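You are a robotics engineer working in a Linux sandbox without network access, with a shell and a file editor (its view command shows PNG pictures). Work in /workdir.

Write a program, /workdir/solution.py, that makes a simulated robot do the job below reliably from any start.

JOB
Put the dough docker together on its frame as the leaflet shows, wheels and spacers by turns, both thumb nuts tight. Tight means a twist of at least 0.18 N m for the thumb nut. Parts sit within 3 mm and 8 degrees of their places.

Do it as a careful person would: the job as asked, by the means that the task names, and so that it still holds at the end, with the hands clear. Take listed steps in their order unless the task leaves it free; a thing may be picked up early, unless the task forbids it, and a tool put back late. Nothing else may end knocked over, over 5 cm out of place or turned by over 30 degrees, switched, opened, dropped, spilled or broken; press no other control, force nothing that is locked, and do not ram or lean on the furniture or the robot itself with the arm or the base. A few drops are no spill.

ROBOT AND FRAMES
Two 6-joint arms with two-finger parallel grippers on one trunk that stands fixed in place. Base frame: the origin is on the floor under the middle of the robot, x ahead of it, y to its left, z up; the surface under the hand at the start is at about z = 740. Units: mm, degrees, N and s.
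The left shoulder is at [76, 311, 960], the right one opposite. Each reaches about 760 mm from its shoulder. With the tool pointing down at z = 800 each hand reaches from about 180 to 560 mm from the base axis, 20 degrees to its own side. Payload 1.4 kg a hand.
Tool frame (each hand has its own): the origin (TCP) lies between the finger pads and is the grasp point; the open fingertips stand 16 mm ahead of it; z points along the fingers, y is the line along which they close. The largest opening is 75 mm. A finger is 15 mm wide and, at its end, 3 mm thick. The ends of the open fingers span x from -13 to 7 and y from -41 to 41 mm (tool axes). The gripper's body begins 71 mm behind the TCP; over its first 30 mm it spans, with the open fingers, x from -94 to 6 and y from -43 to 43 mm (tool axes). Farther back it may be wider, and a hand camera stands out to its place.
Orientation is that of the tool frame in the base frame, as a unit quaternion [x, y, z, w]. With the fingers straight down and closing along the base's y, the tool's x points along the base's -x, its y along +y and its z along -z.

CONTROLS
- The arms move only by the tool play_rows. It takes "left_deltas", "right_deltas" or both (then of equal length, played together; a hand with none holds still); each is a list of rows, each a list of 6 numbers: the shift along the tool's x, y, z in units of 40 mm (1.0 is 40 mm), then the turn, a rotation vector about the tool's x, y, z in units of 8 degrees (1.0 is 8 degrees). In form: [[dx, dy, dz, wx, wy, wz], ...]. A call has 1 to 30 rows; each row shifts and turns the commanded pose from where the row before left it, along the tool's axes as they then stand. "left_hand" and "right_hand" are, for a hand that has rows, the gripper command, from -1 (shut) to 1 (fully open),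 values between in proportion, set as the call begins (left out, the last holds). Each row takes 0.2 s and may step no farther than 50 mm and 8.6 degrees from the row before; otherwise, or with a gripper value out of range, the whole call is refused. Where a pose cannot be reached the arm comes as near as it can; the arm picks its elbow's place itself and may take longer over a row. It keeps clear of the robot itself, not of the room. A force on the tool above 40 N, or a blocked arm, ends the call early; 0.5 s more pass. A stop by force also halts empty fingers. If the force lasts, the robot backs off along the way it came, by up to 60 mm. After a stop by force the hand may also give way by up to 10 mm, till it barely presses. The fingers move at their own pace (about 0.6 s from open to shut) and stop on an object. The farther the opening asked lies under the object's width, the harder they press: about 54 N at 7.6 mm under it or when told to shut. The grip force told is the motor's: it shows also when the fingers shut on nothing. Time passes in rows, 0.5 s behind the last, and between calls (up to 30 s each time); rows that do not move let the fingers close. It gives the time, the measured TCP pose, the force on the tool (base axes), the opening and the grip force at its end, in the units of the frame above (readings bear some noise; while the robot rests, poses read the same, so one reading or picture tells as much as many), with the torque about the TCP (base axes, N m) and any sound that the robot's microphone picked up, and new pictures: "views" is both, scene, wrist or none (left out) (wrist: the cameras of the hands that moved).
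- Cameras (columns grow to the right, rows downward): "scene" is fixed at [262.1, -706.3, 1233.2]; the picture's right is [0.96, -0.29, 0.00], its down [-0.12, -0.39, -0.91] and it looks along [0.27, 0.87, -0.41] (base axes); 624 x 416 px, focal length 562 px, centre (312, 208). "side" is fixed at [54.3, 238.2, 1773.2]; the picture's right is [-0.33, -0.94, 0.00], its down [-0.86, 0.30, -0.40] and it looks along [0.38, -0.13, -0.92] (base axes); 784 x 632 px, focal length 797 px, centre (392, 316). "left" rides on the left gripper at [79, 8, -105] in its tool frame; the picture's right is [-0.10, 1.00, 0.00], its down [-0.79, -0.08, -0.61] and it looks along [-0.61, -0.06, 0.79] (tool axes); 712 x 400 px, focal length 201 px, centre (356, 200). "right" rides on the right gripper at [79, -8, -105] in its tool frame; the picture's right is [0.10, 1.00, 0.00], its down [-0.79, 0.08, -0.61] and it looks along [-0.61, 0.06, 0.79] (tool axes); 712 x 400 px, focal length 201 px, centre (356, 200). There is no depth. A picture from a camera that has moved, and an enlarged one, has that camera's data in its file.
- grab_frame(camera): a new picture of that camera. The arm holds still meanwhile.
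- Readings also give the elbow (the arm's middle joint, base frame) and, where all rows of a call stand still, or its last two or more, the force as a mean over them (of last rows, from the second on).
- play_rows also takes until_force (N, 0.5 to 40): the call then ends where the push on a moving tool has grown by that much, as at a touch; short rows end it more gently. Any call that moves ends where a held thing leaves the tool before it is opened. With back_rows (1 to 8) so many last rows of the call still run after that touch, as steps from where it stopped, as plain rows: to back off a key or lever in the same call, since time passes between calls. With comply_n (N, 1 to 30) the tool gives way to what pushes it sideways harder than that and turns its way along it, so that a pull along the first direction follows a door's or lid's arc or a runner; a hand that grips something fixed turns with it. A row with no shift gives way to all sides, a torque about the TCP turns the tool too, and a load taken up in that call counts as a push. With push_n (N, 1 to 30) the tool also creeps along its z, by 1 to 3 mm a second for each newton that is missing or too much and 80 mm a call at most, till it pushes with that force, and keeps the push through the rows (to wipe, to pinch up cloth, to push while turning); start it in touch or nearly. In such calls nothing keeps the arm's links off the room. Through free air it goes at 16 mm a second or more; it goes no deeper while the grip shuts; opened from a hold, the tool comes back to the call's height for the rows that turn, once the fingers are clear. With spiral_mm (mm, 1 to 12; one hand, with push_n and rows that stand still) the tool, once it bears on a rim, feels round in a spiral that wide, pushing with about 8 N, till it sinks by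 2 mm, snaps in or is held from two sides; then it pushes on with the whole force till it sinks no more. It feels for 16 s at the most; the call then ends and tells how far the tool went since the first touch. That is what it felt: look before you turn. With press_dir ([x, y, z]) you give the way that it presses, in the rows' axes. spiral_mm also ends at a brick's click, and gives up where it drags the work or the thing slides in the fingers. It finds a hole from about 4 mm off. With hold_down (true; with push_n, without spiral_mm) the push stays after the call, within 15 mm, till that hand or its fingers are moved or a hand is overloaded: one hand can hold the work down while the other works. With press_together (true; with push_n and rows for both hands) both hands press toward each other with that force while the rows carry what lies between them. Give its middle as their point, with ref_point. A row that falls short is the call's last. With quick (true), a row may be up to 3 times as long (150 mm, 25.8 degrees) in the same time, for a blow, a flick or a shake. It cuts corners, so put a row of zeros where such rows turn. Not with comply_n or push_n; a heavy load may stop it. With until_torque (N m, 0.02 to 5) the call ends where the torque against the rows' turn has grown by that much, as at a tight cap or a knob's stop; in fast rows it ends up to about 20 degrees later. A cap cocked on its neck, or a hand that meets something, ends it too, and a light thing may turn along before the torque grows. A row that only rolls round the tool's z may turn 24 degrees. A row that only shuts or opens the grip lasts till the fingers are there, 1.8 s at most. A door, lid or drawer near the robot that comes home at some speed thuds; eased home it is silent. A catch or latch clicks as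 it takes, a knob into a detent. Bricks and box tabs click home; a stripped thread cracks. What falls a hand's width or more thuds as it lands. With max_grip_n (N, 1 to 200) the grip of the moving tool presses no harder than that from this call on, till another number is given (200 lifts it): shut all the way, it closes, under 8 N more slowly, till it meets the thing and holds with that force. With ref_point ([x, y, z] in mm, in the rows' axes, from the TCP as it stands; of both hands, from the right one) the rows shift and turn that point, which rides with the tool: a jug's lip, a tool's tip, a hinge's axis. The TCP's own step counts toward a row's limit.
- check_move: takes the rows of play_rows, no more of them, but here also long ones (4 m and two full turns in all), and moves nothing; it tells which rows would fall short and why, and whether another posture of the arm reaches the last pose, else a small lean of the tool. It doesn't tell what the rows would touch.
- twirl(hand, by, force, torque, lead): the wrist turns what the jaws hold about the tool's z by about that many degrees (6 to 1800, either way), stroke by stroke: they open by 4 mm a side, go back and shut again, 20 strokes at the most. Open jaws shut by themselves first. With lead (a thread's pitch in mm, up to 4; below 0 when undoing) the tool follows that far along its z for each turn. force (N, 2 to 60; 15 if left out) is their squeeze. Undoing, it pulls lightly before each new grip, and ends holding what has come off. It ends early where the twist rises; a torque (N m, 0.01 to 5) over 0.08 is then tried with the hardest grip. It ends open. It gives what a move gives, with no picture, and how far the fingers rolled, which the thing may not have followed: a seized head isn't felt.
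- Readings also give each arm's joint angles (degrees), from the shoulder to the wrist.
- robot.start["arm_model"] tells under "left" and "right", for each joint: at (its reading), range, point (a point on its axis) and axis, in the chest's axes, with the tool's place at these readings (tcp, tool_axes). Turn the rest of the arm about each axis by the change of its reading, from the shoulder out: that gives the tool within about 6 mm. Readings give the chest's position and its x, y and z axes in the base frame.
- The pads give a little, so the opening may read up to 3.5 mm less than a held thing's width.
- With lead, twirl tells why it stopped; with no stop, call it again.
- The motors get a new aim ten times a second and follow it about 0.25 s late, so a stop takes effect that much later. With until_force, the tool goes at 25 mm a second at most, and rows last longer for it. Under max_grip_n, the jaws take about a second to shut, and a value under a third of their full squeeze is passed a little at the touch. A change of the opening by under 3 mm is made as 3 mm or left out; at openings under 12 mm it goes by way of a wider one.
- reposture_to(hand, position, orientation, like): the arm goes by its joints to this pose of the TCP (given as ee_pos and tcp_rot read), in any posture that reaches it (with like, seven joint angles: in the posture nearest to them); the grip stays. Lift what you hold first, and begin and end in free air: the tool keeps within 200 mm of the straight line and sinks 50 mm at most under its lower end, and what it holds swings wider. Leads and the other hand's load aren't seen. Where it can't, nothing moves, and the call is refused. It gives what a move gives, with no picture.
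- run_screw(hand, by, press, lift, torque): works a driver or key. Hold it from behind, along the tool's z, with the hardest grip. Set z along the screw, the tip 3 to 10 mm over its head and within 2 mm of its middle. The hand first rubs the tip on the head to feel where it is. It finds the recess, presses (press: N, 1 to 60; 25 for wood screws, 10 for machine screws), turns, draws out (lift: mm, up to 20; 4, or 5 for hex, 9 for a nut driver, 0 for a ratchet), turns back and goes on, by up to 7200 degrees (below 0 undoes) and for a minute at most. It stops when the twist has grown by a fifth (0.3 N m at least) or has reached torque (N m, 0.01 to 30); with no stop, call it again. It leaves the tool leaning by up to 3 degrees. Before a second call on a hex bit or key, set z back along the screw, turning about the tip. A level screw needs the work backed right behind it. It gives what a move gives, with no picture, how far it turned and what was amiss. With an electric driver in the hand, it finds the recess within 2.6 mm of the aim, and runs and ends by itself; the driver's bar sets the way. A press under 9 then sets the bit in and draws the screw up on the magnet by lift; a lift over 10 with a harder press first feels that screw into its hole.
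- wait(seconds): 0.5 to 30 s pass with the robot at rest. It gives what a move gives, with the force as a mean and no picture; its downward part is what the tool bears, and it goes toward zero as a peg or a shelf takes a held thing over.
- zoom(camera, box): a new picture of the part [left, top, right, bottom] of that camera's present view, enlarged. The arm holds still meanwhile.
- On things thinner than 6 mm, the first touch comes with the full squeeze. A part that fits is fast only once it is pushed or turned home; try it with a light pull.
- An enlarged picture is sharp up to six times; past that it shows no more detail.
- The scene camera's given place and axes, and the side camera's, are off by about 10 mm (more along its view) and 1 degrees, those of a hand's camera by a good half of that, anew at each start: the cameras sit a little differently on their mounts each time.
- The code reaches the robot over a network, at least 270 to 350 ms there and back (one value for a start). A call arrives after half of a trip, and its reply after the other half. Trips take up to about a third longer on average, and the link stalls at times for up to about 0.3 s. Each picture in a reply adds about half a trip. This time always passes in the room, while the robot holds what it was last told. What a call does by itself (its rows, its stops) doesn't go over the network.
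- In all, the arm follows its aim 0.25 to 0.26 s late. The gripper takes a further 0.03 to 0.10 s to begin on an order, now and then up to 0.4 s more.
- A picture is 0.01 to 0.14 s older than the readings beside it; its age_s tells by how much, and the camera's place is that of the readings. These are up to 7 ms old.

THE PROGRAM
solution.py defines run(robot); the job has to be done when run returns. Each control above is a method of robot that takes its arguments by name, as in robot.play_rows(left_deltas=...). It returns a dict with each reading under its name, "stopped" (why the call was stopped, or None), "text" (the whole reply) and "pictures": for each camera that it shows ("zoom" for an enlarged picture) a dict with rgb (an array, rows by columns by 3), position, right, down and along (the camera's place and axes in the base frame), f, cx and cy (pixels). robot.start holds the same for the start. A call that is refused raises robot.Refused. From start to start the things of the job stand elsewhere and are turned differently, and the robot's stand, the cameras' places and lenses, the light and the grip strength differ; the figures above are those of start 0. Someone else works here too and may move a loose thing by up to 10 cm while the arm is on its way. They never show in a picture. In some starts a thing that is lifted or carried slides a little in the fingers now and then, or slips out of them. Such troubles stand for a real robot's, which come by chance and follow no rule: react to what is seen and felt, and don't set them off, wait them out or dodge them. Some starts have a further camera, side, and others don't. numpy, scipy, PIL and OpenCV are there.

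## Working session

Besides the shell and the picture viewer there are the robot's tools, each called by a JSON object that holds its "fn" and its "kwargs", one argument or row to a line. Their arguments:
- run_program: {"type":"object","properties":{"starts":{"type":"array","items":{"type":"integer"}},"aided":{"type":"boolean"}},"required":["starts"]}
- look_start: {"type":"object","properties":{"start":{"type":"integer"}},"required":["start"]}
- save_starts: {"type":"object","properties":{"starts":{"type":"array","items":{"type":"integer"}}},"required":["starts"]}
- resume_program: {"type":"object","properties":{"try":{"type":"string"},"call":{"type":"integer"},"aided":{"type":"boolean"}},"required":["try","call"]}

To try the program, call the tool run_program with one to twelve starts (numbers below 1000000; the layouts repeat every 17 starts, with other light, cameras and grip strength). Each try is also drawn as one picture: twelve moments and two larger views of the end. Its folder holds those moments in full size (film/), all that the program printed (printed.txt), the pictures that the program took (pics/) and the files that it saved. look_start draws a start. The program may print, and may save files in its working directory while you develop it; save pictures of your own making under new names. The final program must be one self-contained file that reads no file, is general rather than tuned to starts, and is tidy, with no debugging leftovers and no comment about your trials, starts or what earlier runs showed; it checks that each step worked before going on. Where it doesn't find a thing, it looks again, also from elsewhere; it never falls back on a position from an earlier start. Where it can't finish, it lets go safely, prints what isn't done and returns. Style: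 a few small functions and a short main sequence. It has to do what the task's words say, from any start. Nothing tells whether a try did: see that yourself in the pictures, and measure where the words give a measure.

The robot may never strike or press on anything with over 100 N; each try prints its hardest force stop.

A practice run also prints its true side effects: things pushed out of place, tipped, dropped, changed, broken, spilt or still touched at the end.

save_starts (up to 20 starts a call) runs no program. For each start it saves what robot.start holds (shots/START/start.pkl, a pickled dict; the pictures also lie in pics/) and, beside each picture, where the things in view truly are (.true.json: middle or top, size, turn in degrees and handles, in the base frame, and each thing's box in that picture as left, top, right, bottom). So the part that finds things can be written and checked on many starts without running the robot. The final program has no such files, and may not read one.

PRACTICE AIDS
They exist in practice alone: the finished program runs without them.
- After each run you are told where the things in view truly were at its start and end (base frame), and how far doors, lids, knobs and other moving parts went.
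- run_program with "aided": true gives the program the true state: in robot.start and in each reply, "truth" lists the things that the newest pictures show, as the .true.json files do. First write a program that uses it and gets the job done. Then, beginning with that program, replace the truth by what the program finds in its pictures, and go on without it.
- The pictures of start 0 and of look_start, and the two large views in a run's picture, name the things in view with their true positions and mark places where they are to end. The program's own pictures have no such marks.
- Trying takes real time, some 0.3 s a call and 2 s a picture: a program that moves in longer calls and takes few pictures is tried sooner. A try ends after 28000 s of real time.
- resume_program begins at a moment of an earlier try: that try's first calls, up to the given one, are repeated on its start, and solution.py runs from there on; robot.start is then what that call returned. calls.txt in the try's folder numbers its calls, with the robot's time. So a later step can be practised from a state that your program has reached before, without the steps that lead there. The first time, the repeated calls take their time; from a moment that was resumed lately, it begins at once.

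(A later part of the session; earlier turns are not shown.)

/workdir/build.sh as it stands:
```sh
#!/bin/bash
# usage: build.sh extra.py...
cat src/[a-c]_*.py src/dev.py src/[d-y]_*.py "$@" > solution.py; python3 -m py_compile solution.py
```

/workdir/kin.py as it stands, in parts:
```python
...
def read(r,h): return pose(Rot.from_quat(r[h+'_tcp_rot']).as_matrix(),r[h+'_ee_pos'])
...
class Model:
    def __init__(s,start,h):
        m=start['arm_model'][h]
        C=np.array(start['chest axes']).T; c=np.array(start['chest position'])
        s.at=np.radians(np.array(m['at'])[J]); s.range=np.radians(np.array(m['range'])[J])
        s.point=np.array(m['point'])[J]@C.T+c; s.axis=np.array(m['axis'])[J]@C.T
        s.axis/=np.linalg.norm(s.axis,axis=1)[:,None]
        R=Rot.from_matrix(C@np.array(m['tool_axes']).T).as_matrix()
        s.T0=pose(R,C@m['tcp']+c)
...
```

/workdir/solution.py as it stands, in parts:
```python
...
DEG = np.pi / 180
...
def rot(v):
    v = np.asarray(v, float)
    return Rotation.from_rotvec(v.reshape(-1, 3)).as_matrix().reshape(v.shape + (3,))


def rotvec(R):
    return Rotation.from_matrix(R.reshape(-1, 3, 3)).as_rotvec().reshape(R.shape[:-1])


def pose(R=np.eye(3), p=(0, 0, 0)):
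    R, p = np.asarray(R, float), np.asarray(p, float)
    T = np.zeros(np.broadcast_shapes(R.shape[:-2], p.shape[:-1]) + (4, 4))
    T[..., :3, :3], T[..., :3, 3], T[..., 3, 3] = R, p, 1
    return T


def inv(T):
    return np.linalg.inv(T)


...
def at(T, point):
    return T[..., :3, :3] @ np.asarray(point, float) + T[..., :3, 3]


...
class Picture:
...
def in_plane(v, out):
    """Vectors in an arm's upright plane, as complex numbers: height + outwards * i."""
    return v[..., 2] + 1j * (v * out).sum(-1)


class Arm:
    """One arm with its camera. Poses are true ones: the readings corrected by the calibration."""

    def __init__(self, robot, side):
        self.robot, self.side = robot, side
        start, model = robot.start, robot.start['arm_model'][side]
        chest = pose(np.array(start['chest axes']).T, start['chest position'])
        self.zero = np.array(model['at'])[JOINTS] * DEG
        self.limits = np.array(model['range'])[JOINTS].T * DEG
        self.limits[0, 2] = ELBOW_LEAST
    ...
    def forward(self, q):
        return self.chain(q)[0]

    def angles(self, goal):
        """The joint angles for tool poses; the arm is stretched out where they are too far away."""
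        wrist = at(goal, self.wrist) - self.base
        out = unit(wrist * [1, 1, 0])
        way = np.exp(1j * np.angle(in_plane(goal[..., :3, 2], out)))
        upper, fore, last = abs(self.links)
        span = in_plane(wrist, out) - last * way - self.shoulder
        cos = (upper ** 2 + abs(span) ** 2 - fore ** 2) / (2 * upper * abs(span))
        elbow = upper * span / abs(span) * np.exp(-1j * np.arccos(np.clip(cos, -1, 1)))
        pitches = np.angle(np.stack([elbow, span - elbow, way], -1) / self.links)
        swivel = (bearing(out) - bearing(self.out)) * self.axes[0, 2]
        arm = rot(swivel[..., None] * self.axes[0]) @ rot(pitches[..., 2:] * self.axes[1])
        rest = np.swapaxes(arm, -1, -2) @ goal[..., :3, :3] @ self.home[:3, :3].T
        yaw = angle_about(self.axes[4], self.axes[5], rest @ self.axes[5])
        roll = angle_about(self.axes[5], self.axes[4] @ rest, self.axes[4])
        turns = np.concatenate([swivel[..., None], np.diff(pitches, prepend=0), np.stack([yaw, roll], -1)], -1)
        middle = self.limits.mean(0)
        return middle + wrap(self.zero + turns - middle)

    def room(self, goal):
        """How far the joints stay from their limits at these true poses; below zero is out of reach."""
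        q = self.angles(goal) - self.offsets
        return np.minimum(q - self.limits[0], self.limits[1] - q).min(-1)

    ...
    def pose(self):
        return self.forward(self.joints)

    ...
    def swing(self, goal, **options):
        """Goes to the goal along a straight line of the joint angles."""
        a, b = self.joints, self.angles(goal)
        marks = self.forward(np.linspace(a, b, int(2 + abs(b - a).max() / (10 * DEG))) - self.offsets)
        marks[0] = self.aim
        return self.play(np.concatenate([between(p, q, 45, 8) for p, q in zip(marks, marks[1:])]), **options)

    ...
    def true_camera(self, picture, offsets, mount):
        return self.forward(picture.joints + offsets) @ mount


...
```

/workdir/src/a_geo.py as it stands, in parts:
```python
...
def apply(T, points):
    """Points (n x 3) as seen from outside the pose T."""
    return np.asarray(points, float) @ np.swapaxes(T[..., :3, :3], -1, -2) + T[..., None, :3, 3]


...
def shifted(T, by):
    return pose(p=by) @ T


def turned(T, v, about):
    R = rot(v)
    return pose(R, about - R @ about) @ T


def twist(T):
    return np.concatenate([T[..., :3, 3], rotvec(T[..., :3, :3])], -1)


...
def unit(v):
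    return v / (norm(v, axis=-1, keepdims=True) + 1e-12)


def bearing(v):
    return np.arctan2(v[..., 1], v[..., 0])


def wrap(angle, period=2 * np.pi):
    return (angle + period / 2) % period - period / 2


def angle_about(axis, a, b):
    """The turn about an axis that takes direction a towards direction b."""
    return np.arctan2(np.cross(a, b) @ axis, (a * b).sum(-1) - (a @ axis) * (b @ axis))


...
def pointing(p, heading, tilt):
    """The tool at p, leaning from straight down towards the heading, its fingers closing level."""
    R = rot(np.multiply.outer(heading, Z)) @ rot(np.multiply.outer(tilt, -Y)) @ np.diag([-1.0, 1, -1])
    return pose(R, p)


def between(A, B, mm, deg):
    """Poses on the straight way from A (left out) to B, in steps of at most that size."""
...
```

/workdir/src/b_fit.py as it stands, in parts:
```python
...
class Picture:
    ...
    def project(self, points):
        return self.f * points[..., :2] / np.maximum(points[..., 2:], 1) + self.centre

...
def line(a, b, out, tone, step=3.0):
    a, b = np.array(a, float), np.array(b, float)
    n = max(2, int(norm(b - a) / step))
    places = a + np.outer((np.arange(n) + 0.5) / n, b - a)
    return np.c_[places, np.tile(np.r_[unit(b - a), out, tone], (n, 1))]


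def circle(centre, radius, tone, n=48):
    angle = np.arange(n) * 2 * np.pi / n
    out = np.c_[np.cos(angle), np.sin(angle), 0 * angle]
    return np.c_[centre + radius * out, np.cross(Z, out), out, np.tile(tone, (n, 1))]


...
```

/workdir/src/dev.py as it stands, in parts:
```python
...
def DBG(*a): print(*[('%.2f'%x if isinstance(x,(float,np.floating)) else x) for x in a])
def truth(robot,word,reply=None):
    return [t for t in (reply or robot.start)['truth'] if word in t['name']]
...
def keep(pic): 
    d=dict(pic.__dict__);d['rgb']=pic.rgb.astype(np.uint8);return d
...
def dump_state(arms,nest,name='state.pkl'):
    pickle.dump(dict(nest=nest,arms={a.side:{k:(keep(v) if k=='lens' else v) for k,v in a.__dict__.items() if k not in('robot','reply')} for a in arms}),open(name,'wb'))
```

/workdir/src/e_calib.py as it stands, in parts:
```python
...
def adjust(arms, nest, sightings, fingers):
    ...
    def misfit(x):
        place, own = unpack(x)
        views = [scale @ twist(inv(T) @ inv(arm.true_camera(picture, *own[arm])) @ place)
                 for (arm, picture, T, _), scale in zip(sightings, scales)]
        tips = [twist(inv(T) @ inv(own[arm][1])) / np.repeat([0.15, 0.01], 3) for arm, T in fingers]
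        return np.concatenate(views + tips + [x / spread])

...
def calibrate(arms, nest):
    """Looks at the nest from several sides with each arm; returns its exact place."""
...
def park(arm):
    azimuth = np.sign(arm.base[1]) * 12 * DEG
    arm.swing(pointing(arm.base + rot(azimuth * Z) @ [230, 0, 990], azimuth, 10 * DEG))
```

{"fn": "run_program", "kwargs": {
  "starts": [0,5],
  "aided": true
}}

```text
start 0: the program ran to its end; ended at 284 s after 178 calls; force stops 0; side effects: none; picture: runs/006_start0/film.png
truly, at the start (base frame, mm): spiked wheel middle [292.0, -45.0, 746.0], turned -132.0 degrees; spacer ring middle [390.0, 78.0, 746.0], turned 87.0 degrees; spiked wheel middle [594.0, -71.0, 746.0], turned 95.0 degrees; spacer ring middle [390.0, 405.0, 746.0], turned -1.0 degrees; spiked wheel middle [419.0, -145.0, 746.0], turned -114.0 degrees; spacer ring middle [580.0, 465.0, 746.0], turned -176.0 degrees; spiked wheel middle [590.0, -178.0, 746.0], turned 177.0 degrees; docker handle middle [624.0, 320.0, 761.0], turned 126.0 degrees; side plate middle [487.0, 370.0, 761.0], turned -90.0 degrees; thumb nut middle [340.0, 148.0, 747.0], turned -34.0 degrees; thumb nut middle [501.0, 156.0, 753.0], turned 176.0 degrees; dough docker frame middle [507.0, 40.0, 810.0], turned -90.0 degrees; mozzarella slice middle [460.0, -298.0, 754.0], turned -30.0 degrees; black olive middle [526.0, -298.0, 757.0], turned 7.0 degrees; mozzarella slice middle [457.0, -362.0, 754.0], turned 30.0 degrees; mushroom cap middle [523.0, -362.0, 756.0], turned 67.0 degrees
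truly, at the end (base frame, mm): spiked wheel middle [292.0, -45.0, 746.0], turned -132.0 degrees; spacer ring middle [390.0, 78.0, 746.0], turned 87.0 degrees; spiked wheel middle [594.0, -71.0, 746.0], turned 95.0 degrees; spacer ring middle [390.0, 405.0, 746.0], turned -1.0 degrees; spiked wheel middle [419.0, -145.0, 746.0], turned -114.0 degrees; spacer ring middle [580.0, 465.0, 746.0], turned -176.0 degrees; spiked wheel middle [590.0, -178.0, 746.0], turned 177.0 degrees; docker handle middle [624.0, 320.0, 761.0], turned 126.0 degrees; side plate middle [487.0, 370.0, 761.0], turned -90.0 degrees; thumb nut middle [340.0, 148.0, 747.0], turned -34.0 degrees; thumb nut middle [501.0, 156.0, 753.0], turned 176.0 degrees; mozzarella slice middle [460.0, -298.0, 754.0], turned -30.0 degrees; black olive middle [526.0, -298.0, 757.0], turned 7.0 degrees; mozzarella slice middle [457.0, -362.0, 754.0], turned 30.0 degrees; mushroom cap middle [523.0, -362.0, 756.0], turned 67.0 degrees; prep board middle [557.0, -330.0, 744.0], turned -90.0 degrees

start 5: the program ran to its end; ended at 273 s after 178 calls; force stops 0; side effects: none; picture: runs/006_start5/film.png
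truly, at the start (base frame, mm): spiked wheel middle [361.0, -49.0, 746.0], turned 100.0 degrees; spacer ring middle [506.0, -227.0, 746.0], turned -54.0 degrees; spiked wheel middle [573.0, -205.0, 746.0], turned 100.0 degrees; spacer ring middle [357.0, 136.0, 746.0], turned -63.0 degrees; spiked wheel middle [321.0, -226.0, 746.0], turned 145.0 degrees; spacer ring middle [657.0, -149.0, 746.0], turned 22.0 degrees; spiked wheel middle [658.0, -295.0, 746.0], turned 96.0 degrees; docker handle middle [464.0, 178.0, 761.0], turned 140.0 degrees; side plate middle [508.0, 317.0, 761.0], turned -99.0 degrees; thumb nut middle [599.0, 27.0, 747.0], turned -73.0 degrees; thumb nut middle [541.0, 86.0, 747.0], turned -148.0 degrees; dough docker frame middle [507.0, -60.0, 810.0], turned -90.0 degrees; mozzarella slice middle [460.0, -398.0, 754.0], turned -30.0 degrees; black olive middle [526.0, -398.0, 757.0], turned 7.0 degrees; mozzarella slice middle [457.0, -462.0, 754.0], turned 30.0 degrees; mushroom cap middle [523.0, -462.0, 756.0], turned 67.0 degrees
truly, at the end (base frame, mm): spiked wheel middle [361.0, -49.0, 746.0], turned 100.0 degrees; spacer ring middle [506.0, -227.0, 746.0], turned -54.0 degrees; spiked wheel middle [573.0, -205.0, 746.0], turned 100.0 degrees; spacer ring middle [357.0, 136.0, 746.0], turned -63.0 degrees; spiked wheel middle [321.0, -226.0, 746.0], turned 145.0 degrees; spacer ring middle [657.0, -149.0, 746.0], turned 22.0 degrees; spiked wheel middle [658.0, -295.0, 746.0], turned 96.0 degrees; docker handle middle [464.0, 178.0, 761.0], turned 140.0 degrees; side plate middle [508.0, 317.0, 761.0], turned -99.0 degrees; thumb nut middle [599.0, 27.0, 747.0], turned -73.0 degrees; thumb nut middle [541.0, 86.0, 747.0],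 turned -148.0 degrees; dough docker frame middle [507.0, -60.0, 810.0], turned -90.0 degrees; mozzarella slice middle [460.0, -398.0, 754.0], turned -30.0 degrees; black olive middle [526.0, -398.0, 757.0], turned 7.0 degrees; mozzarella slice middle [457.0, -462.0, 754.0], turned 30.0 degrees; black olive middle [592.0, -398.0, 757.0], turned 44.0 degrees
```

```bash
cd /workdir && cat > plot.py <<'E'
import numpy as np,cv2
COL=[(0,0,220),(0,150,0),(220,0,0),(0,150,200),(200,0,200),(120,120,0),(0,0,0)]
def panel(series,w=600,h=220,title='',dots=False,ylim=None):
    im=np.full((h,w,3),255,np.uint8)
    series=[(np.arange(len(s)),np.array(s,float)) if not isinstance(s,tuple) else (np.array(s[0],float),np.array(s[1],float)) for s in series]
    xs=np.concatenate([s[0] for s in series]);ys=np.concatenate([s[1] for s in series])
    x0,x1=xs.min(),xs.max();y0,y1=ylim or (np.nanmin(ys),np.nanmax(ys))
    P=lambda x,y:np.c_[45+(x-x0)/(x1-x0+1e-9)*(w-55),h-18-(y-y0)/(y1-y0+1e-9)*(h-36)].astype(int)
    for y in np.linspace(y0,y1,5):
        p=P(np.array([x0,x1]),np.array([y,y]));cv2.line(im,tuple(p[0]),tuple(p[1]),(220,220,220));cv2.putText(im,'%.2f'%y,(0,p[0,1]+4),0,.38,(0,0,0))
    for x in np.linspace(x0,x1,5):cv2.putText(im,'%.1f'%x,(P(np.array([x]),np.array([y0]))[0,0]-20,h-3),0,.38,(0,0,0))
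    for (x,y),c in zip(series,COL*3):
        p=P(x,y)
        if not dots:cv2.polylines(im,[p],False,c,1,cv2.LINE_AA)
        for u in p:cv2.circle(im,tuple(u),2 if dots else 1,c,-1)
    cv2.putText(im,title,(60,12),0,.45,(0,0,0));return im
def sheet(panels,cols,out):
    while len(panels)%cols:panels.append(panels[0]*0+255)
    cv2.imwrite(out,np.vstack([np.hstack(panels[i:i+cols]) for i in range(0,len(panels),cols)]))
E
python3 - <<'E'
import pickle,numpy as np
from plot import *
ps=[]
L=[pickle.load(open(f'runs/006_start{s}/log.pkl','rb')) for s in (0,5)]
for j in range(6):
    for log in L[:1]:
        c=np.degrees([l[1][j] for l in log]);r=np.degrees([l[2][j] for l in log]);t=np.array([l[0] for l in log])
        m=t=='ramp0'
        ps.append(panel([c[m]-c[0],r[m]-c[0]],500,200,f'j{j} ramp'))
    for log in L:
        c=np.degrees([l[1][j] for l in log]);r=np.degrees([l[2][j] for l in log]);t=np.array([l[0] for l in log])
        d=np.r_[0,np.diff(r)];e=c-r
        ps.append(panel([(d[t==k],e[t==k]) for k in('rand0','rand1')],500,200,f'j{j} e vs move',dots=True))
sheet(ps,3,'a.png')
E
```

```text
(no output)
```

View /workdir/a.png

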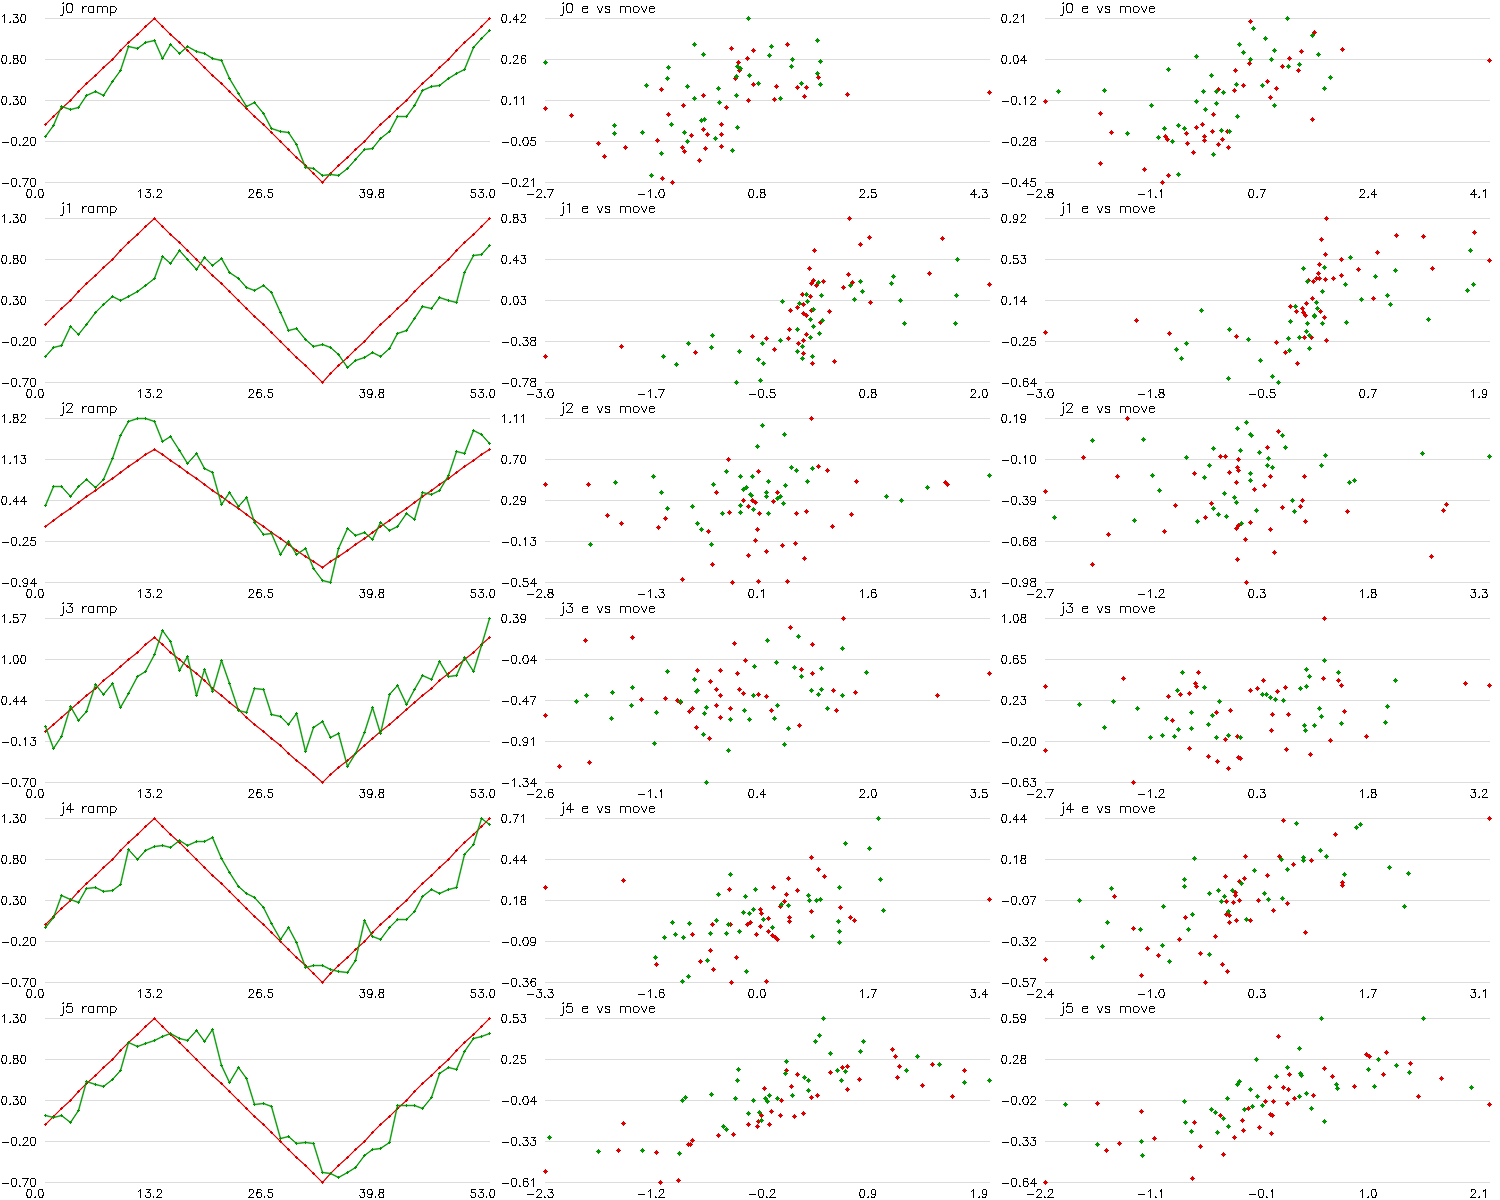

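```bash
cd /workdir && cat > t2.py <<'E'
from solution import *
from plot import *
class R: pass
ps=[]
for s in (0,5):
    r=R();r.start=pickle.load(open(f'shots/{s}/start.pkl','rb'));a=Arm(r,'right')
    log=pickle.load(open(f'runs/006_start{s}/log.pkl','rb'))
    C=a.forward(np.array([l[1] for l in log]));M=a.forward(np.array([l[2] for l in log]));t=np.array([l[0] for l in log])
    Rz=rot(-30*DEG*Z)
    m=(t=='ramp0')|(t=='still0')
    for k in range(3):
        ps.append(panel([((C[m,:3,3]-C[0,:3,3])@Rz.T)[:,k],((M[m,:3,3]-C[0,:3,3])@Rz.T)[:,k]],500,250,'fwd lat up'.split()[k]))
    print(M[t=='still0',:3,3],M[t=='still1',:3,3])
    for k in('rand0','rand1'):print(k,((C-M)[t==k,:3,3]@Rz.T).std(0),((C-M)[t==k,:3,3]@Rz.T).mean(0),np.array([l[3] for l in log])[t==k].std(0))
    print(np.diff([l[4] for l in log])[:8])
sheet(ps,3,'a.png')
E
python3 t2.py; sed -n 5,8p runs/006_start0/calls.txt | cut -c1-400; ls runs/006_start0; cat runs/005_start2/pics/*zoom*.json 2>/dev/null | head -c 600
```

```text
[[490.6  -34.29 909.16]
 [490.6  -34.29 909.16]
 [490.6  -34.29 909.16]] [[ 406.07 -201.27  835.06]
 [ 406.07 -201.27  835.06]
 [ 406.17 -201.27  835.16]]
rand0 [1.02 0.99 2.93] [0.88 0.39 0.05] [2.68 1.78 0.79]
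rand1 [1.2  0.89 1.75] [-0.08  0.72  0.02] [1.97 0.52 0.53]
[1.1 1.1 1.  1.1 1.1 1.  1.1 1. ]
[[490.86 -32.43 910.82]
 [490.86 -32.43 910.72]
 [490.76 -32.33 910.72]] [[ 407.06 -199.45  835.41]
 [ 407.16 -199.45  835.41]
 [ 407.16 -199.45  835.41]]
rand0 [1.03 1.12 2.95] [ 1.28 -1.06  0.34] [2.08 1.33 0.75]
rand1 [1.2  1.1  1.72] [ 0.67 -0.67  0.93] [1.39 0.64 0.95]
[1.2 1.  0.9 1.  1.  1.  1.  1. ]
5 9.6 s play_rows
6 10.7 s play_rows
7 11.7 s play_rows
8 12.8 s play_rows
calls.txt
film
film.png
log.pkl
pics
printed.txt
solution.py
{"position": [336.0, 90.8, 1032.8], "right": [0.6961, 0.7173, 0.0316], "down": [0.364, -0.3904, 0.8457], "along": [0.6189, -0.5772, -0.5328], "f": 767.2, "cx": 359.8, "cy": 181.3, "age_s": 0.102}{"position": [336.0, 90.8, 1032.8], "right": [0.6961, 0.7173, 0.0316], "down": [0.3639, -0.3904, 0.8457], "along": [0.6189, -0.5772, -0.5327], "f": 514.6, "cx": 342.9, "cy": 384.8, "age_s": 0.088}{"position": [433.2, 210.9, 978.5], "right": [0.9787, 0.2019, 0.0358], "down": [0.0705, -0.4953, 0.8658], "along": [0.1926, -0.8448, -0.4991], "f": 827.6, "cx": 280.3, "cy": 330.3, "age_s": 0.086}{"position": 
```

View /workdir/a.png

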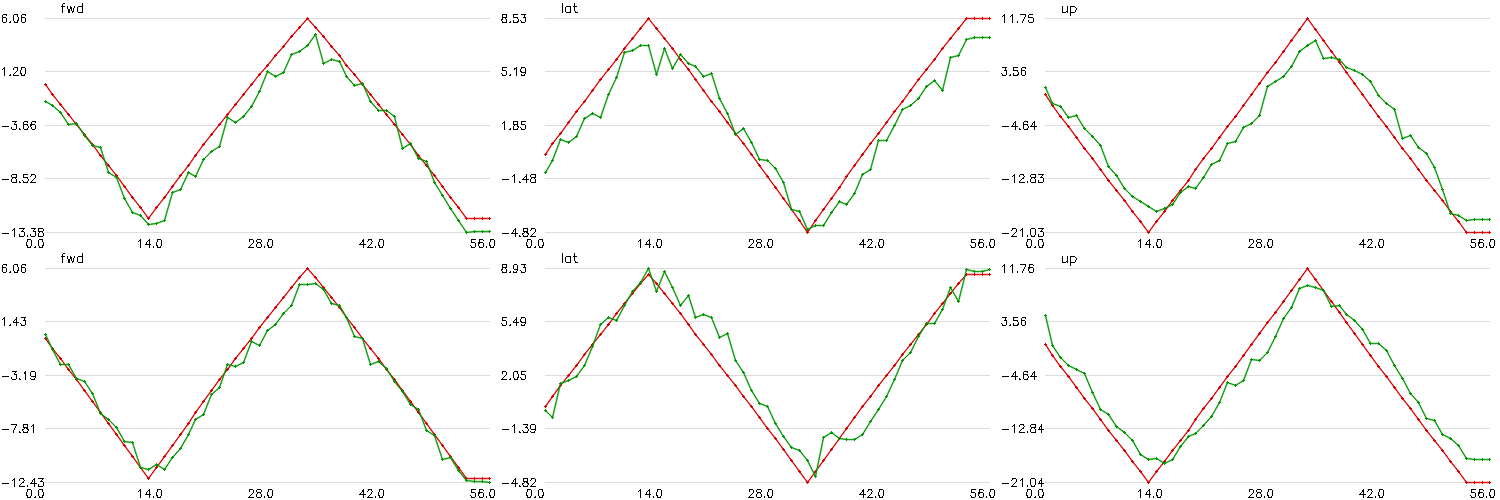

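```bash
cd /workdir && cat > t2.py <<'E'
from solution import *
from plot import *
class R: pass
E=[];Q=[]
for s in (0,5):
    r=R();r.start=pickle.load(open(f'shots/{s}/start.pkl','rb'));a=Arm(r,'right')
    log=pickle.load(open(f'runs/006_start{s}/log.pkl','rb'))
    C=a.forward(np.array([l[1] for l in log]));M=a.forward(np.array([l[2] for l in log]));t=np.array([l[0] for l in log])
    Rz=rot(-30*DEG*Z)
    e=np.c_[(M-C)[:,:3,3]@Rz.T,np.degrees(rotvec(M[:,:3,:3]@np.swapaxes(C[:,:3,:3],1,2)))@Rz.T]
    E.append(e);Q.append(np.degrees([l[2]-l[1] for l in log]))
ps=[panel([E[0][:100,k],E[1][:100,k]],750,200,'fwd lat up rfwd rlat rup'.split()[k]) for k in range(6)]
sheet(ps,2,'a.png')
m=(t=='ramp0')|(t=='ramp1')
d=[np.diff(e[m],axis=0) for e in E]
print([np.corrcoef(d[0][:,k],d[1][:,k])[0,1] for k in range(6)],d[0].std(0),d[1].std(0))
print([np.corrcoef(d[0][1:,k],d[0][:-1,k])[0,1] for k in range(6)])
E
python3 t2.py
```

```text
[np.float64(0.0706941801645228), np.float64(0.14245522709733496), np.float64(0.2894491660696927), np.float64(0.12589009722438504), np.float64(0.18375958118165758), np.float64(0.1862880317607838)] [0.83 0.71 1.07 0.12 0.26 0.18] [0.76 0.72 1.09 0.11 0.28 0.17]
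[np.float64(-0.38272928236295783), np.float64(-0.386519821850887), np.float64(-0.17729334360147253), np.float64(-0.12056110182474147), np.float64(-0.3102906451411816), np.float64(-0.3695548733556387)]
```

View /workdir/a.png

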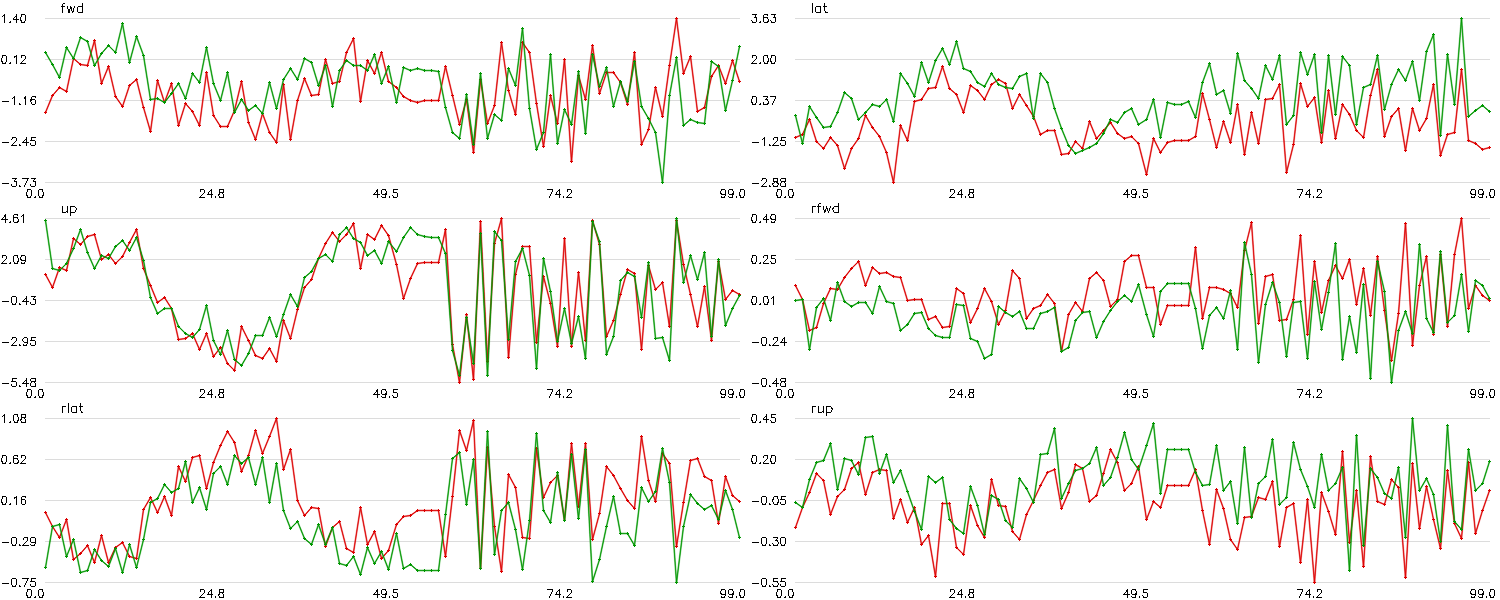

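```bash
cd /workdir && cat explib.py exp2.py | head -70; python3 - <<'E'
import pickle
l=pickle.load(open('runs/004_start2/log.pkl','rb'))
print(type(l),len(l)); e=l[0]
def sh(e,d=0):
    if isinstance(e,dict): return {k:sh(v,d+1) for k,v in e.items()} if d<3 else '..'
    if hasattr(e,'shape'): return e.shape
    if isinstance(e,(list,tuple)) and len(e)>8: return len(e)
    if isinstance(e,(list,tuple)): return [sh(x,d+1) for x in e]
    return e if not isinstance(e,str) else e[:20]
print(sh(e))
E
```

```text
import time,pickle
from PIL import Image
np.set_printoptions(precision=2,suppress=True,linewidth=200)
def proj(p,X):
    X=np.atleast_2d(X)-p['position'];z=X@p['along']
    return np.c_[p['f']*(X@p['right'])/z+p['cx'],p['f']*(X@p['down'])/z+p['cy']]
class Arm:
    def __init__(s,robot,h):
        s.robot=robot;s.h=h;s.M=Model(robot.start,h);s.r=robot.start;s.cmd=read(s.r,h);s.base=np.array([60,300. if h=='left' else -300.])
    @property
    def T(s): return read(s.r,s.h)
    def play(s,rows,hand=None,**k):
        if hand is not None:k[s.h+'_hand']=hand
        for i in range(0,len(rows),30):
            s.r=s.robot.play_rows(**{s.h+'_deltas':rows[i:i+30]},**k)
            for w in rows[i:i+30]: s.cmd=s.cmd@pose(rot(np.radians(np.array(w[3:])*8)),np.array(w[:3])*40)
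            if s.r['stopped']:
                print('STOP',s.r['stopped']);s.cmd=s.T;break
        return s.r
    def go(s,G,mm=40,deg=7,**k): return s.play(rows_to(s.cmd,G,mm,deg),**k)
    def fine(s,G,n=3,tol=0.5):
        s.go(G)
        for i in range(n):
            T=s.T;e=G[:3,3]-T[:3,3]
            if np.linalg.norm(e)<tol:break
            s.go(pose(G[:3,:3]@T[:3,:3].T@s.cmd[:3,:3],s.cmd[:3,3]+e))
    def az(s,p): return np.degrees(np.arctan2(p[1]-s.base[1],p[0]-s.base[0]))
def zoom_on(robot,cam,pic,X,pad=1.25):
    uv=proj(pic,X);H,W=pic['rgb'].shape[:2]
    c=(uv.min(0)+uv.max(0))/2;s=max(np.ptp(uv[:,0])/W,np.ptp(uv[:,1])/H)*pad;s=min(1,max(s,1/6))
    w,h=W*s,H*s;l=np.clip(c[0]-w/2,0,W-w);t=np.clip(c[1]-h/2,0,H-h)
    return robot.zoom(camera=cam,box=[float(l),float(t),float(l+w),float(t+h)])['pictures']['zoom']
def cube(c,h): return np.array(c)+np.array([[a,b,d] for a in(-1,1) for b in (-1,1) for d in (-1,1)])*h
def lite(r): return {k:v for k,v in r.items() if k not in('pictures','arm_model')}
def run(robot):
    print(str(robot.start['truth'])[:300])
    tr=robot.start['truth']
    things=tr if isinstance(tr,list) else tr['things']
    F=np.array([t for t in things if 'frame' in t['name']][0]['centre'])
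    arms={h:Arm(robot,h) for h in('left','right')};log=[]
    for h,a in arms.items(): a.go(down([300,a.base[1]*1.1,1000],0,10))
    for h,a in arms.items():
        sg=1 if h=='left' else -1
        az=a.az(F);u=np.array([np.cos(np.radians(az)),np.sin(np.radians(az)),0]);v=np.array([-u[1],u[0],0])
        P=[(-60,0,950,0,20),(-30,0,900,0,35),(0,0,895,0,38),(0,0,895,35,42),(0,0,895,-35,42),(0,0,895,0,55),(0,0,895,0,38),(-120,0,860,0,35),(-150,0,830,0,20),(-150,100*sg,900,-30*sg,20),(-100,-60*sg,900,25*sg,30),(-100,0,1000,0,5),(-200,0,900,0,30)]
        for i,(dr,dt,z,yaw,tilt) in enumerate(P):
            p=F+u*dr+v*dt;p[2]=z;G=down(p,az+yaw,tilt)
            q,e=a.M.ik(G,joints(a.r,h))
            if e>1: print('unreach',h,i,e);continue
            r=a.go(G,views='wrist');pic=r['pictures'][h]
            zz=zoom_on(robot,h,pic,cube(F-[0,0,50],[45,75,20]),1.3)
            log.append(dict(h=h,i=i,r=lite(r),pic=pic,zoom=zz,cmd=a.cmd.copy()))
            if i==2:
                log[-1]['scene']=zoom_on(robot,'scene',robot.start['pictures']['scene'],cube(p-u*40+[0,0,20],[90,90,90]),1)
                log[-1]['side']=zoom_on(robot,'side',robot.start['pictures']['side'],cube(p-u*40+[0,0,20],[90,90,90]),1)
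        for g in (1,0.3,-0.4,-1):
            a.play([[0]*6]*4,hand=g)
            log.append(dict(h=h,i='g',r=lite(a.r),zoom=robot.zoom(camera=h,box=[206,130,506,299])['pictures']['zoom']))
        a.go(down([300,a.base[1]*1.1,1000],0,10),hand=1)
    pickle.dump(dict(log=log,start=robot.start),open('log.pkl','wb'))
<class 'dict'> 2Traceback (most recent call last):
  File "<stdin>", line 3, in <module>
KeyError: 0
```

```bash
cd /workdir && cat > t2.py <<'E'
from solution import *
D=pickle.load(open('runs/004_start2/log.pkl','rb'))
for e in D['log'][:17]:
    h=e['h'];r=e['r'];T=pose(Rotation.from_quat(r[h+'_tcp_rot']).as_matrix(),r[h+'_ee_pos'])
    C=Picture(e['zoom']).read_pose
    if e is D['log'][0]: M0=inv(T)@C
    M=inv(T)@C
    print(e['i'],M[:3,3],np.degrees(rotvec(M0[:3,:3].T@M[:3,:3])),'tcp from cam',at(C@inv(M0),[0,0,0])-T[:3,3])
print(D['log'][3]['r']['text'][:1500])
E
python3 t2.py
```

```text
0 [  78.83    8.36 -104.97] [0. 0. 0.] tcp from cam [0. 0. 0.]
1 [  80.44    6.82 -104.53] [-0.01 -0.29  0.08] tcp from cam [-2.25 -1.04 -1.3 ]
2 [  78.86    8.38 -104.75] [ 0.05  0.03 -0.01] tcp from cam [ 0.14  0.02 -0.29]
3 [  79.2     8.36 -104.06] [ 0.03 -0.06  0.08] tcp from cam [ 0.3  -0.15 -1.  ]
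4 [  78.64    8.54 -105.11] [ 0.02 -0.1   0.07] tcp from cam [-0.03 -0.03  0.18]
5 [  79.2     8.36 -104.59] [ 0.   -0.2   0.01] tcp from cam [-0.23 -0.38 -0.56]
6 [  78.81    8.12 -105.07] [0.03 0.03 0.06] tcp from cam [-0.15 -0.09  0.03]
7 [  79.56    7.97 -105.  ] [ 0.04 -0.05  0.01] tcp from cam [-0.82  0.03 -0.5 ]
8 [  79.31    7.77 -104.5 ] [-0.08  0.02 -0.02] tcp from cam [-0.49 -0.32 -0.45]
9 [  79.54    7.94 -104.73] [ 0.09  0.03 -0.04] tcp from cam [-0.56  0.52 -0.64]
10 [  78.76    7.82 -104.2 ] [-0.12  0.23 -0.02] tcp from cam [ 0.58 -0.18 -0.35]
12 [  79.2     8.19 -104.47] [-0.01  0.04  0.2 ] tcp from cam [-0.1  -0.03 -0.59]
g [  78.98    8.31 -104.6 ] [ 0.05 -0.05  0.08] tcp from cam [-0.09 -0.12 -0.5 ]
g [  78.85    8.11 -104.68] [0.1  0.03 0.03] tcp from cam [-0.06 -0.15 -0.47]
g [  79.22    8.22 -104.47] [-0.07  0.01 -0.  ] tcp from cam [-0.11 -0.09 -0.48]
g [  78.99    8.34 -104.57] [-0.03 -0.01 -0.01] tcp from cam [ 0.03 -0.09 -0.37]
0 [  78.97   -7.37 -105.71] [-0.06  6.82 -8.82] tcp from cam [ 0.01 -0.38  0.84]
time: 14.4
left_ee_pos: [507.5, -59.5, 897.7]
left_tcp_rot: [0.033, 0.933, -0.014, 0.359]
left_ft_force: [3.0, -3.7, 0.9]
left_wrist_torque: [0.04, 0.07, 0.0]
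left_grip_width: 74.9
left_grasp_force: 0.2
left_joint angles: [43.8, 48.5, 0.0, 60.7, 35.9, 115.2, 31.6]
left_elbow: [217.3, 149.0, 1135.2]
right_ee_pos: [298.9, -327.2, 999.4]
right_tcp_rot: [0.003, 0.996, -0.004, 0.087]
right_ft_force: [0.5, 0.5, 0.9]
right_wrist_torque: [-0.02, 0.02, -0.03]
right_grip_width: 74.9
right_grasp_force: 0.0
right_joint angles: [-5.9, -6.4, 0.0, 105.3, 71.1, 89.4, -5.6]
right_elbow: [50.9, -298.9, 1222.0]
left joints allow a turn about the tool's z of: [150.0, -80.0]
chest position: [0.1, -0.0, 959.9]
chest axes: [[1.0, 0.0, 0.0], [0.0, 1.0, 0.0], [0.0, 0.0, 1.0]]
```

```bash
cd /workdir && cat dump.py; python3 - <<'E'
import json,glob,numpy as np,cv2
im=np.full((640,1100,3),255,np.uint8)
P=lambda x,y:(int(600-y),int(830-x))
col={'wheel':(150,150,150),'spacer':(0,160,0),'nut':(0,0,0),'handle':(0,200,200),'plate':(255,0,0),'frame':(0,0,255)}
for s in range(17):
    seen=set()
    for f in glob.glob(f'shots/{s}/pics/*.true.json'):
        d=json.load(open(f));d=d if isinstance(d,list) else d['things']
        for t in d:
            c=t.get('centre') or t.get('middle')
            if c is None or tuple(c) in seen:continue
            seen.add(tuple(c))
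            for k,v in col.items():
                if k in t['name']:cv2.circle(im,P(*c[:2]),6,v,-1);cv2.putText(im,str(s),P(c[0],c[1]-7),0,.35,v)
for y in(-300,300):
    for r in(250,400,500,600,660):cv2.circle(im,P(60,y),r,(230,200,200) if y>0 else (200,200,230))
for x in range(200,900,100):cv2.putText(im,str(x),P(x,600),0,.4,0)
for y in range(-500,600,100):cv2.putText(im,str(y),P(205,y),0,.4,0)
cv2.imwrite('a.png',im)
E
```

```text
import json,glob,pickle
for s in range(17):
    seen={}
    for f in sorted(glob.glob(f'shots/{s}/pics/*.true.json')):
        for t in json.load(open(f))['things']:
            seen[(t['name'],tuple(t.get('centre',t.get('top',[]))))]=t
    print('--- start',s)
    for k in sorted(seen):
        t=seen[k]
        if any(w in t['name'] for w in ['wheel','spacer','docker','plate','nut']):
            print('  ',t['name'],t.get('centre'),t['size'],'yaw',t['yaw'],'tilt',t['tilt'],t['foot_top_z'], {k:v for k,v in t.items() if k not in ('name','centre','size','yaw','tilt','foot_top_z','box')} or '')
    print('   other:',sorted(set(k[0] for k in seen if not any(w in k[0] for w in ['wheel','spacer','docker','plate','nut']))))
```

View /workdir/a.png

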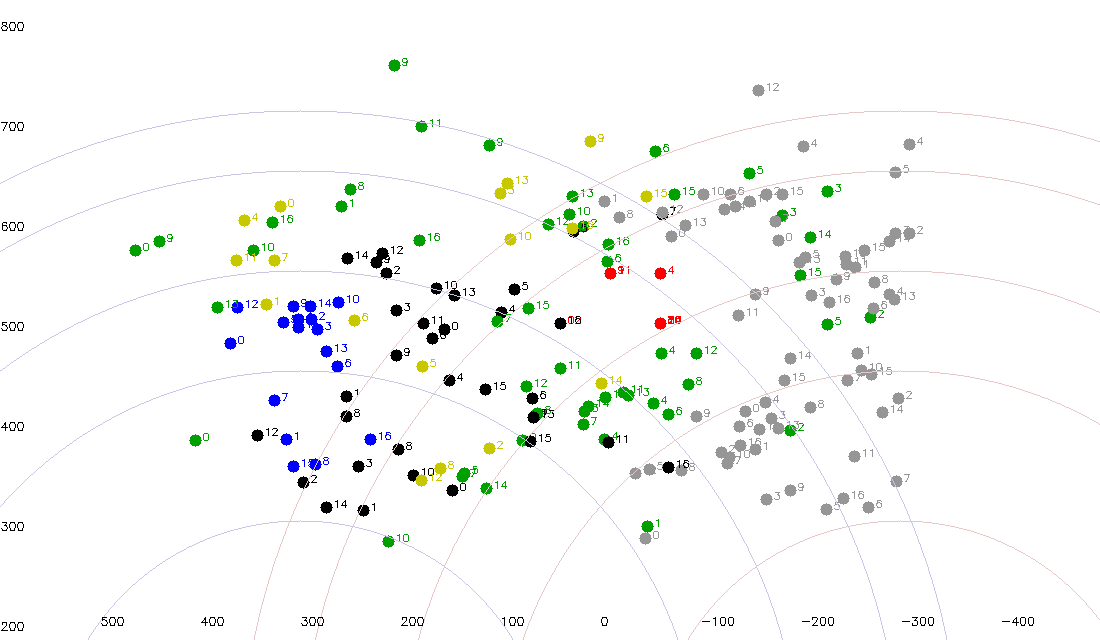

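```bash
cd /workdir
cat > src/d_arm.py <<'E'
# ---------------------------------------------------------------- an arm

JOINTS = [0, 1, 3, 4, 5, 6]
ELBOW_LEAST = 24 * DEG      # the arm is all but straight there


def in_plane(v, out):
    """Vectors in an arm's upright plane, as complex numbers: height + outwards * i."""
    return v[..., 2] + 1j * (v * out).sum(-1)


class Arm:
    """One arm with its camera. Poses are true ones: the readings corrected by the calibration."""

    def __init__(self, robot, side):
        self.robot, self.side = robot, side
        start, model = robot.start, robot.start['arm_model'][side]
        chest = pose(np.array(start['chest axes']).T, start['chest position'])
        self.zero = np.array(model['at'])[JOINTS] * DEG
        self.limits = np.array(model['range'])[JOINTS].T * DEG
        self.limits[0, 2] = ELBOW_LEAST
        self.points = apply(chest, np.array(model['point'])[JOINTS])
        self.axes = unit(np.array(model['axis'])[JOINTS] @ chest[:3, :3].T)
        self.home = chest @ pose(Rotation.from_matrix(np.array(model['tool_axes']).T).as_matrix(), model['tcp'])
        self.base, self.out = self.points[0] * [1, 1, 0], np.cross(self.axes[1], Z)
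        wrist = self.points[4] + (self.points[5] - self.points[4]) @ self.axes[4] * self.axes[4]
        bends = in_plane(np.vstack([self.points[1:4], wrist]) - self.base, self.out)
        self.wrist, self.shoulder, self.links = at(inv(self.home), wrist), bends[0], np.diff(bends)
        self.offsets = np.zeros(6)
        self.take(start)
        self.lens = Picture(start['pictures'][side])
        self.mount = self.nominal_mount = inv(self.read_pose) @ self.lens.read_pose

    def take(self, reply):
        self.read_pose = pose(Rotation.from_quat(reply[self.side + '_tcp_rot']).as_matrix(),
                              reply[self.side + '_ee_pos'])
        self.opening, self.reply = reply[self.side + '_grip_width'], reply

    # kinematics

    def forward(self, q):
        """The tool's pose at these joint angles."""
        T, turns = np.eye(4), rot((q - self.zero)[..., None] * self.axes)
        for k, point in enumerate(self.points):
            T = T @ pose(turns[..., k, :, :], point - turns[..., k, :, :] @ point)
        return T @ self.home

    def angles(self, goal):
        """The joint angles for tool poses; the arm is stretched out where they are too far away."""
        wrist = at(goal, self.wrist) - self.base
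        out = unit(wrist * [1, 1, 0])
        way = np.exp(1j * np.angle(in_plane(goal[..., :3, 2], out)))
        upper, fore, last = abs(self.links)
        span = in_plane(wrist, out) - last * way - self.shoulder
        cos = (upper ** 2 + abs(span) ** 2 - fore ** 2) / (2 * upper * abs(span))
        elbow = upper * span / abs(span) * np.exp(-1j * np.arccos(np.clip(cos, -1, 1)))
        pitches = np.angle(np.stack([elbow, span - elbow, way], -1) / self.links)
        swivel = (bearing(out) - bearing(self.out))[..., None] * self.axes[0, 2]
        arm = rot(swivel * self.axes[0]) @ rot(pitches[..., 2:] * self.axes[1])
        rest = np.swapaxes(arm, -1, -2) @ goal[..., :3, :3] @ self.home[:3, :3].T
        yaw = angle_about(self.axes[4], self.axes[5], rest @ self.axes[5])
        roll = angle_about(self.axes[5], self.axes[4] @ rest, self.axes[4])
        turns = np.concatenate([swivel, np.diff(pitches, prepend=0), np.stack([yaw, roll], -1)], -1)
        middle = self.limits.mean(0)
        return middle + wrap(self.zero + turns - middle)

    def room(self, goal):
        """How far the joints stay from their limits at these true poses; below zero is out of reach."""
        q = self.angles(goal) - self.offsets
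        return np.minimum(q - self.limits[0], self.limits[1] - q).min(-1)

    def azimuth(self, point):
        return bearing(point - self.base)

    @property
    def pose(self):
        return self.forward(self.angles(self.read_pose) + self.offsets)

    # motion

    def play(self, path, opening=None, **options):
        """Commands the steps between the true poses of a path, a row each; tells whether all ran."""
        if opening is not None:
            options[self.side + '_hand'] = float(np.clip(opening / 37.5 - 1, -1, 1))
        aims = self.forward(self.angles(np.asarray(path)) - self.offsets)
        rows = np.round(twist(inv(aims[:-1]) @ aims[1:]) / np.repeat([40, 8 * DEG], 3), 6)
        for first in range(0, len(rows), 30):
            self.take(self.robot.play_rows(**{self.side + '_deltas': rows[first:first + 30].tolist()}, **options))
            if self.reply['stopped']:
                return False
        return True

    def move(self, *goals, mm=30, deg=6, **options):
        """Goes straight through the goals, in rows of at most that size."""
        path = [self.pose]
        for goal in goals:
            path += list(between(path[-1], goal, mm, deg))
        return self.play(path, **options)

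    def settle(self, goal, within=1.0, tries=4):
        """Makes up for what the joints' friction leaves of the way."""
        for _ in range(tries):
            if norm(self.pose[:3, 3] - goal[:3, 3]) < within:
                break
            self.move(goal)

    def swing(self, goal, **options):
        """Goes to the goal along a straight line of the joint angles."""
        a, b = self.angles(self.pose), self.angles(goal)
        marks = self.forward(np.linspace(a, b, int(2 + abs(b - a).max() / (15 * DEG))))
        return self.move(*marks[1:], mm=44, deg=8, **options)

    def grip(self, opening, rows=3, **options):
        self.play([self.pose] * (rows + 1), opening, **options)

    # seeing

    @property
    def camera(self):
        return self.pose @ self.mount

    def look(self, points=None):
        """A picture, enlarged on these points, with the camera's true pose."""
        if points is None:
            shot = self.robot.grab_frame(camera=self.side)['pictures'][self.side]
        else:
            pixels = np.clip(self.lens.project(apply(inv(self.camera), points)), 0, self.lens.size)
            size = self.lens.size * np.clip((np.ptp(pixels, axis=0) / self.lens.size).max(), 1 / 6, 1)
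            corner = np.clip((pixels.min(0) + pixels.max(0) - size) / 2, 0, self.lens.size - size)
            shot = self.robot.zoom(camera=self.side, box=np.r_[corner, corner + size].tolist())['pictures']['zoom']
        picture = Picture(shot)
        self.read_pose = picture.read_pose @ inv(self.nominal_mount)
        picture.joints, picture.pose = self.angles(self.read_pose), self.camera
        return picture


def corners(T, half):
    return apply(T, (np.array(list(np.ndindex(2, 2, 2))) * 2 - 1) * np.asarray(half, float))


E
python3 - <<'E'
s=open('/workdir/src/e_calib.py').read()
s=s.replace("""        views = [scale @ twist(inv(T) @ inv(arm.true_camera(picture, *own[arm])) @ place)
""","""        views = [scale @ twist(inv(arm.forward(picture.joints + own[arm][0]) @ own[arm][1] @ T) @ place)
""")
open('/workdir/src/e_calib.py','w').write(s)
E
cat > exp5.py <<'E'
def run(robot):
    F=np.array(truth(robot,'frame')[0]['centre'])
    arms=[Arm(robot,h) for h in('left','right')]
    for a in arms:park(a)
    nest=calibrate(arms,pose(p=[F[0]+10,F[1]-10,759]))
    dump_state(arms,nest);off=nest[:3,3]-np.r_[F[:2],759];DBG('off',off,np.degrees(bearing(nest[:3,0])))
    things={(t['name'],tuple(t['centre'])):t for t in robot.start['truth'] if any(w in t['name'] for w in('wheel','spacer','nut','handle','side plate'))}
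    log=[]
    for a in arms:
        sg=np.sign(a.base[1])
        for az,r,z,tilt in((10,250,1030,0),(10,440,1000,20),(-32,440,1000,20),(-35,250,1030,0)):
            az=az*sg*DEG;a.swing(pointing(a.base+rot(az*Z)@[r,0,z],az,tilt*DEG),opening=75)
            log.append(dict(kind='survey',side=a.side,pic=keep(a.look())))
        for t in sorted(things.values(),key=lambda t:t['centre'][1]):
            c=np.array(t['centre'])+off
            if min(arms,key=lambda b:norm((c-b.base)[:2])) is not a:continue
            az=a.azimuth(c);r=norm((c-a.base)[:2]);big=max(t['size'])/2*1.1+8
            for back,up,tilt in((70,135,12),(35,60,35)):
                if 'spacer' not in t['name'] and 'nut' not in t['name'] and up<100 and np.random.rand()<0:continue
                G=pointing(c+rot(az*Z)@[-back,0,up],az,tilt*DEG)
                while a.room(G)<0.05: G=shifted(turned(G,-2*DEG*np.cross(Z,rot(az*Z)@X),G[:3,3]),rot(az*Z)@[-5,0,1])
                near=min(norm(np.cross(nest[:3,3]-G[:3,3],rot(az*Z)@X)[2:]),999)<95 and (G[:3,3]-nest[:3,3])@(rot(az*Z)@X)>-70
                if near:G=shifted(G,[0,0,max(0,905-G[2,3])])
                if up>100:
                    a.move(shifted(a.pose,[0,0,max(0,915-a.pose[2,3])]));a.swing(shifted(G,[0,0,max(0,915-G[2,3])]))
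                a.move(G)
                log.append(dict(kind='near',side=a.side,thing=t,guess=c,pic=keep(a.look(corners(pose(p=c),[big,big,12]))),tool=a.pose))
        a.move(shifted(a.pose,[0,0,max(0,915-a.pose[2,3])]));park(a)
    pickle.dump(log,open('log.pkl','wb'))
E
./build.sh exp5.py
```

```text
(no output)
```

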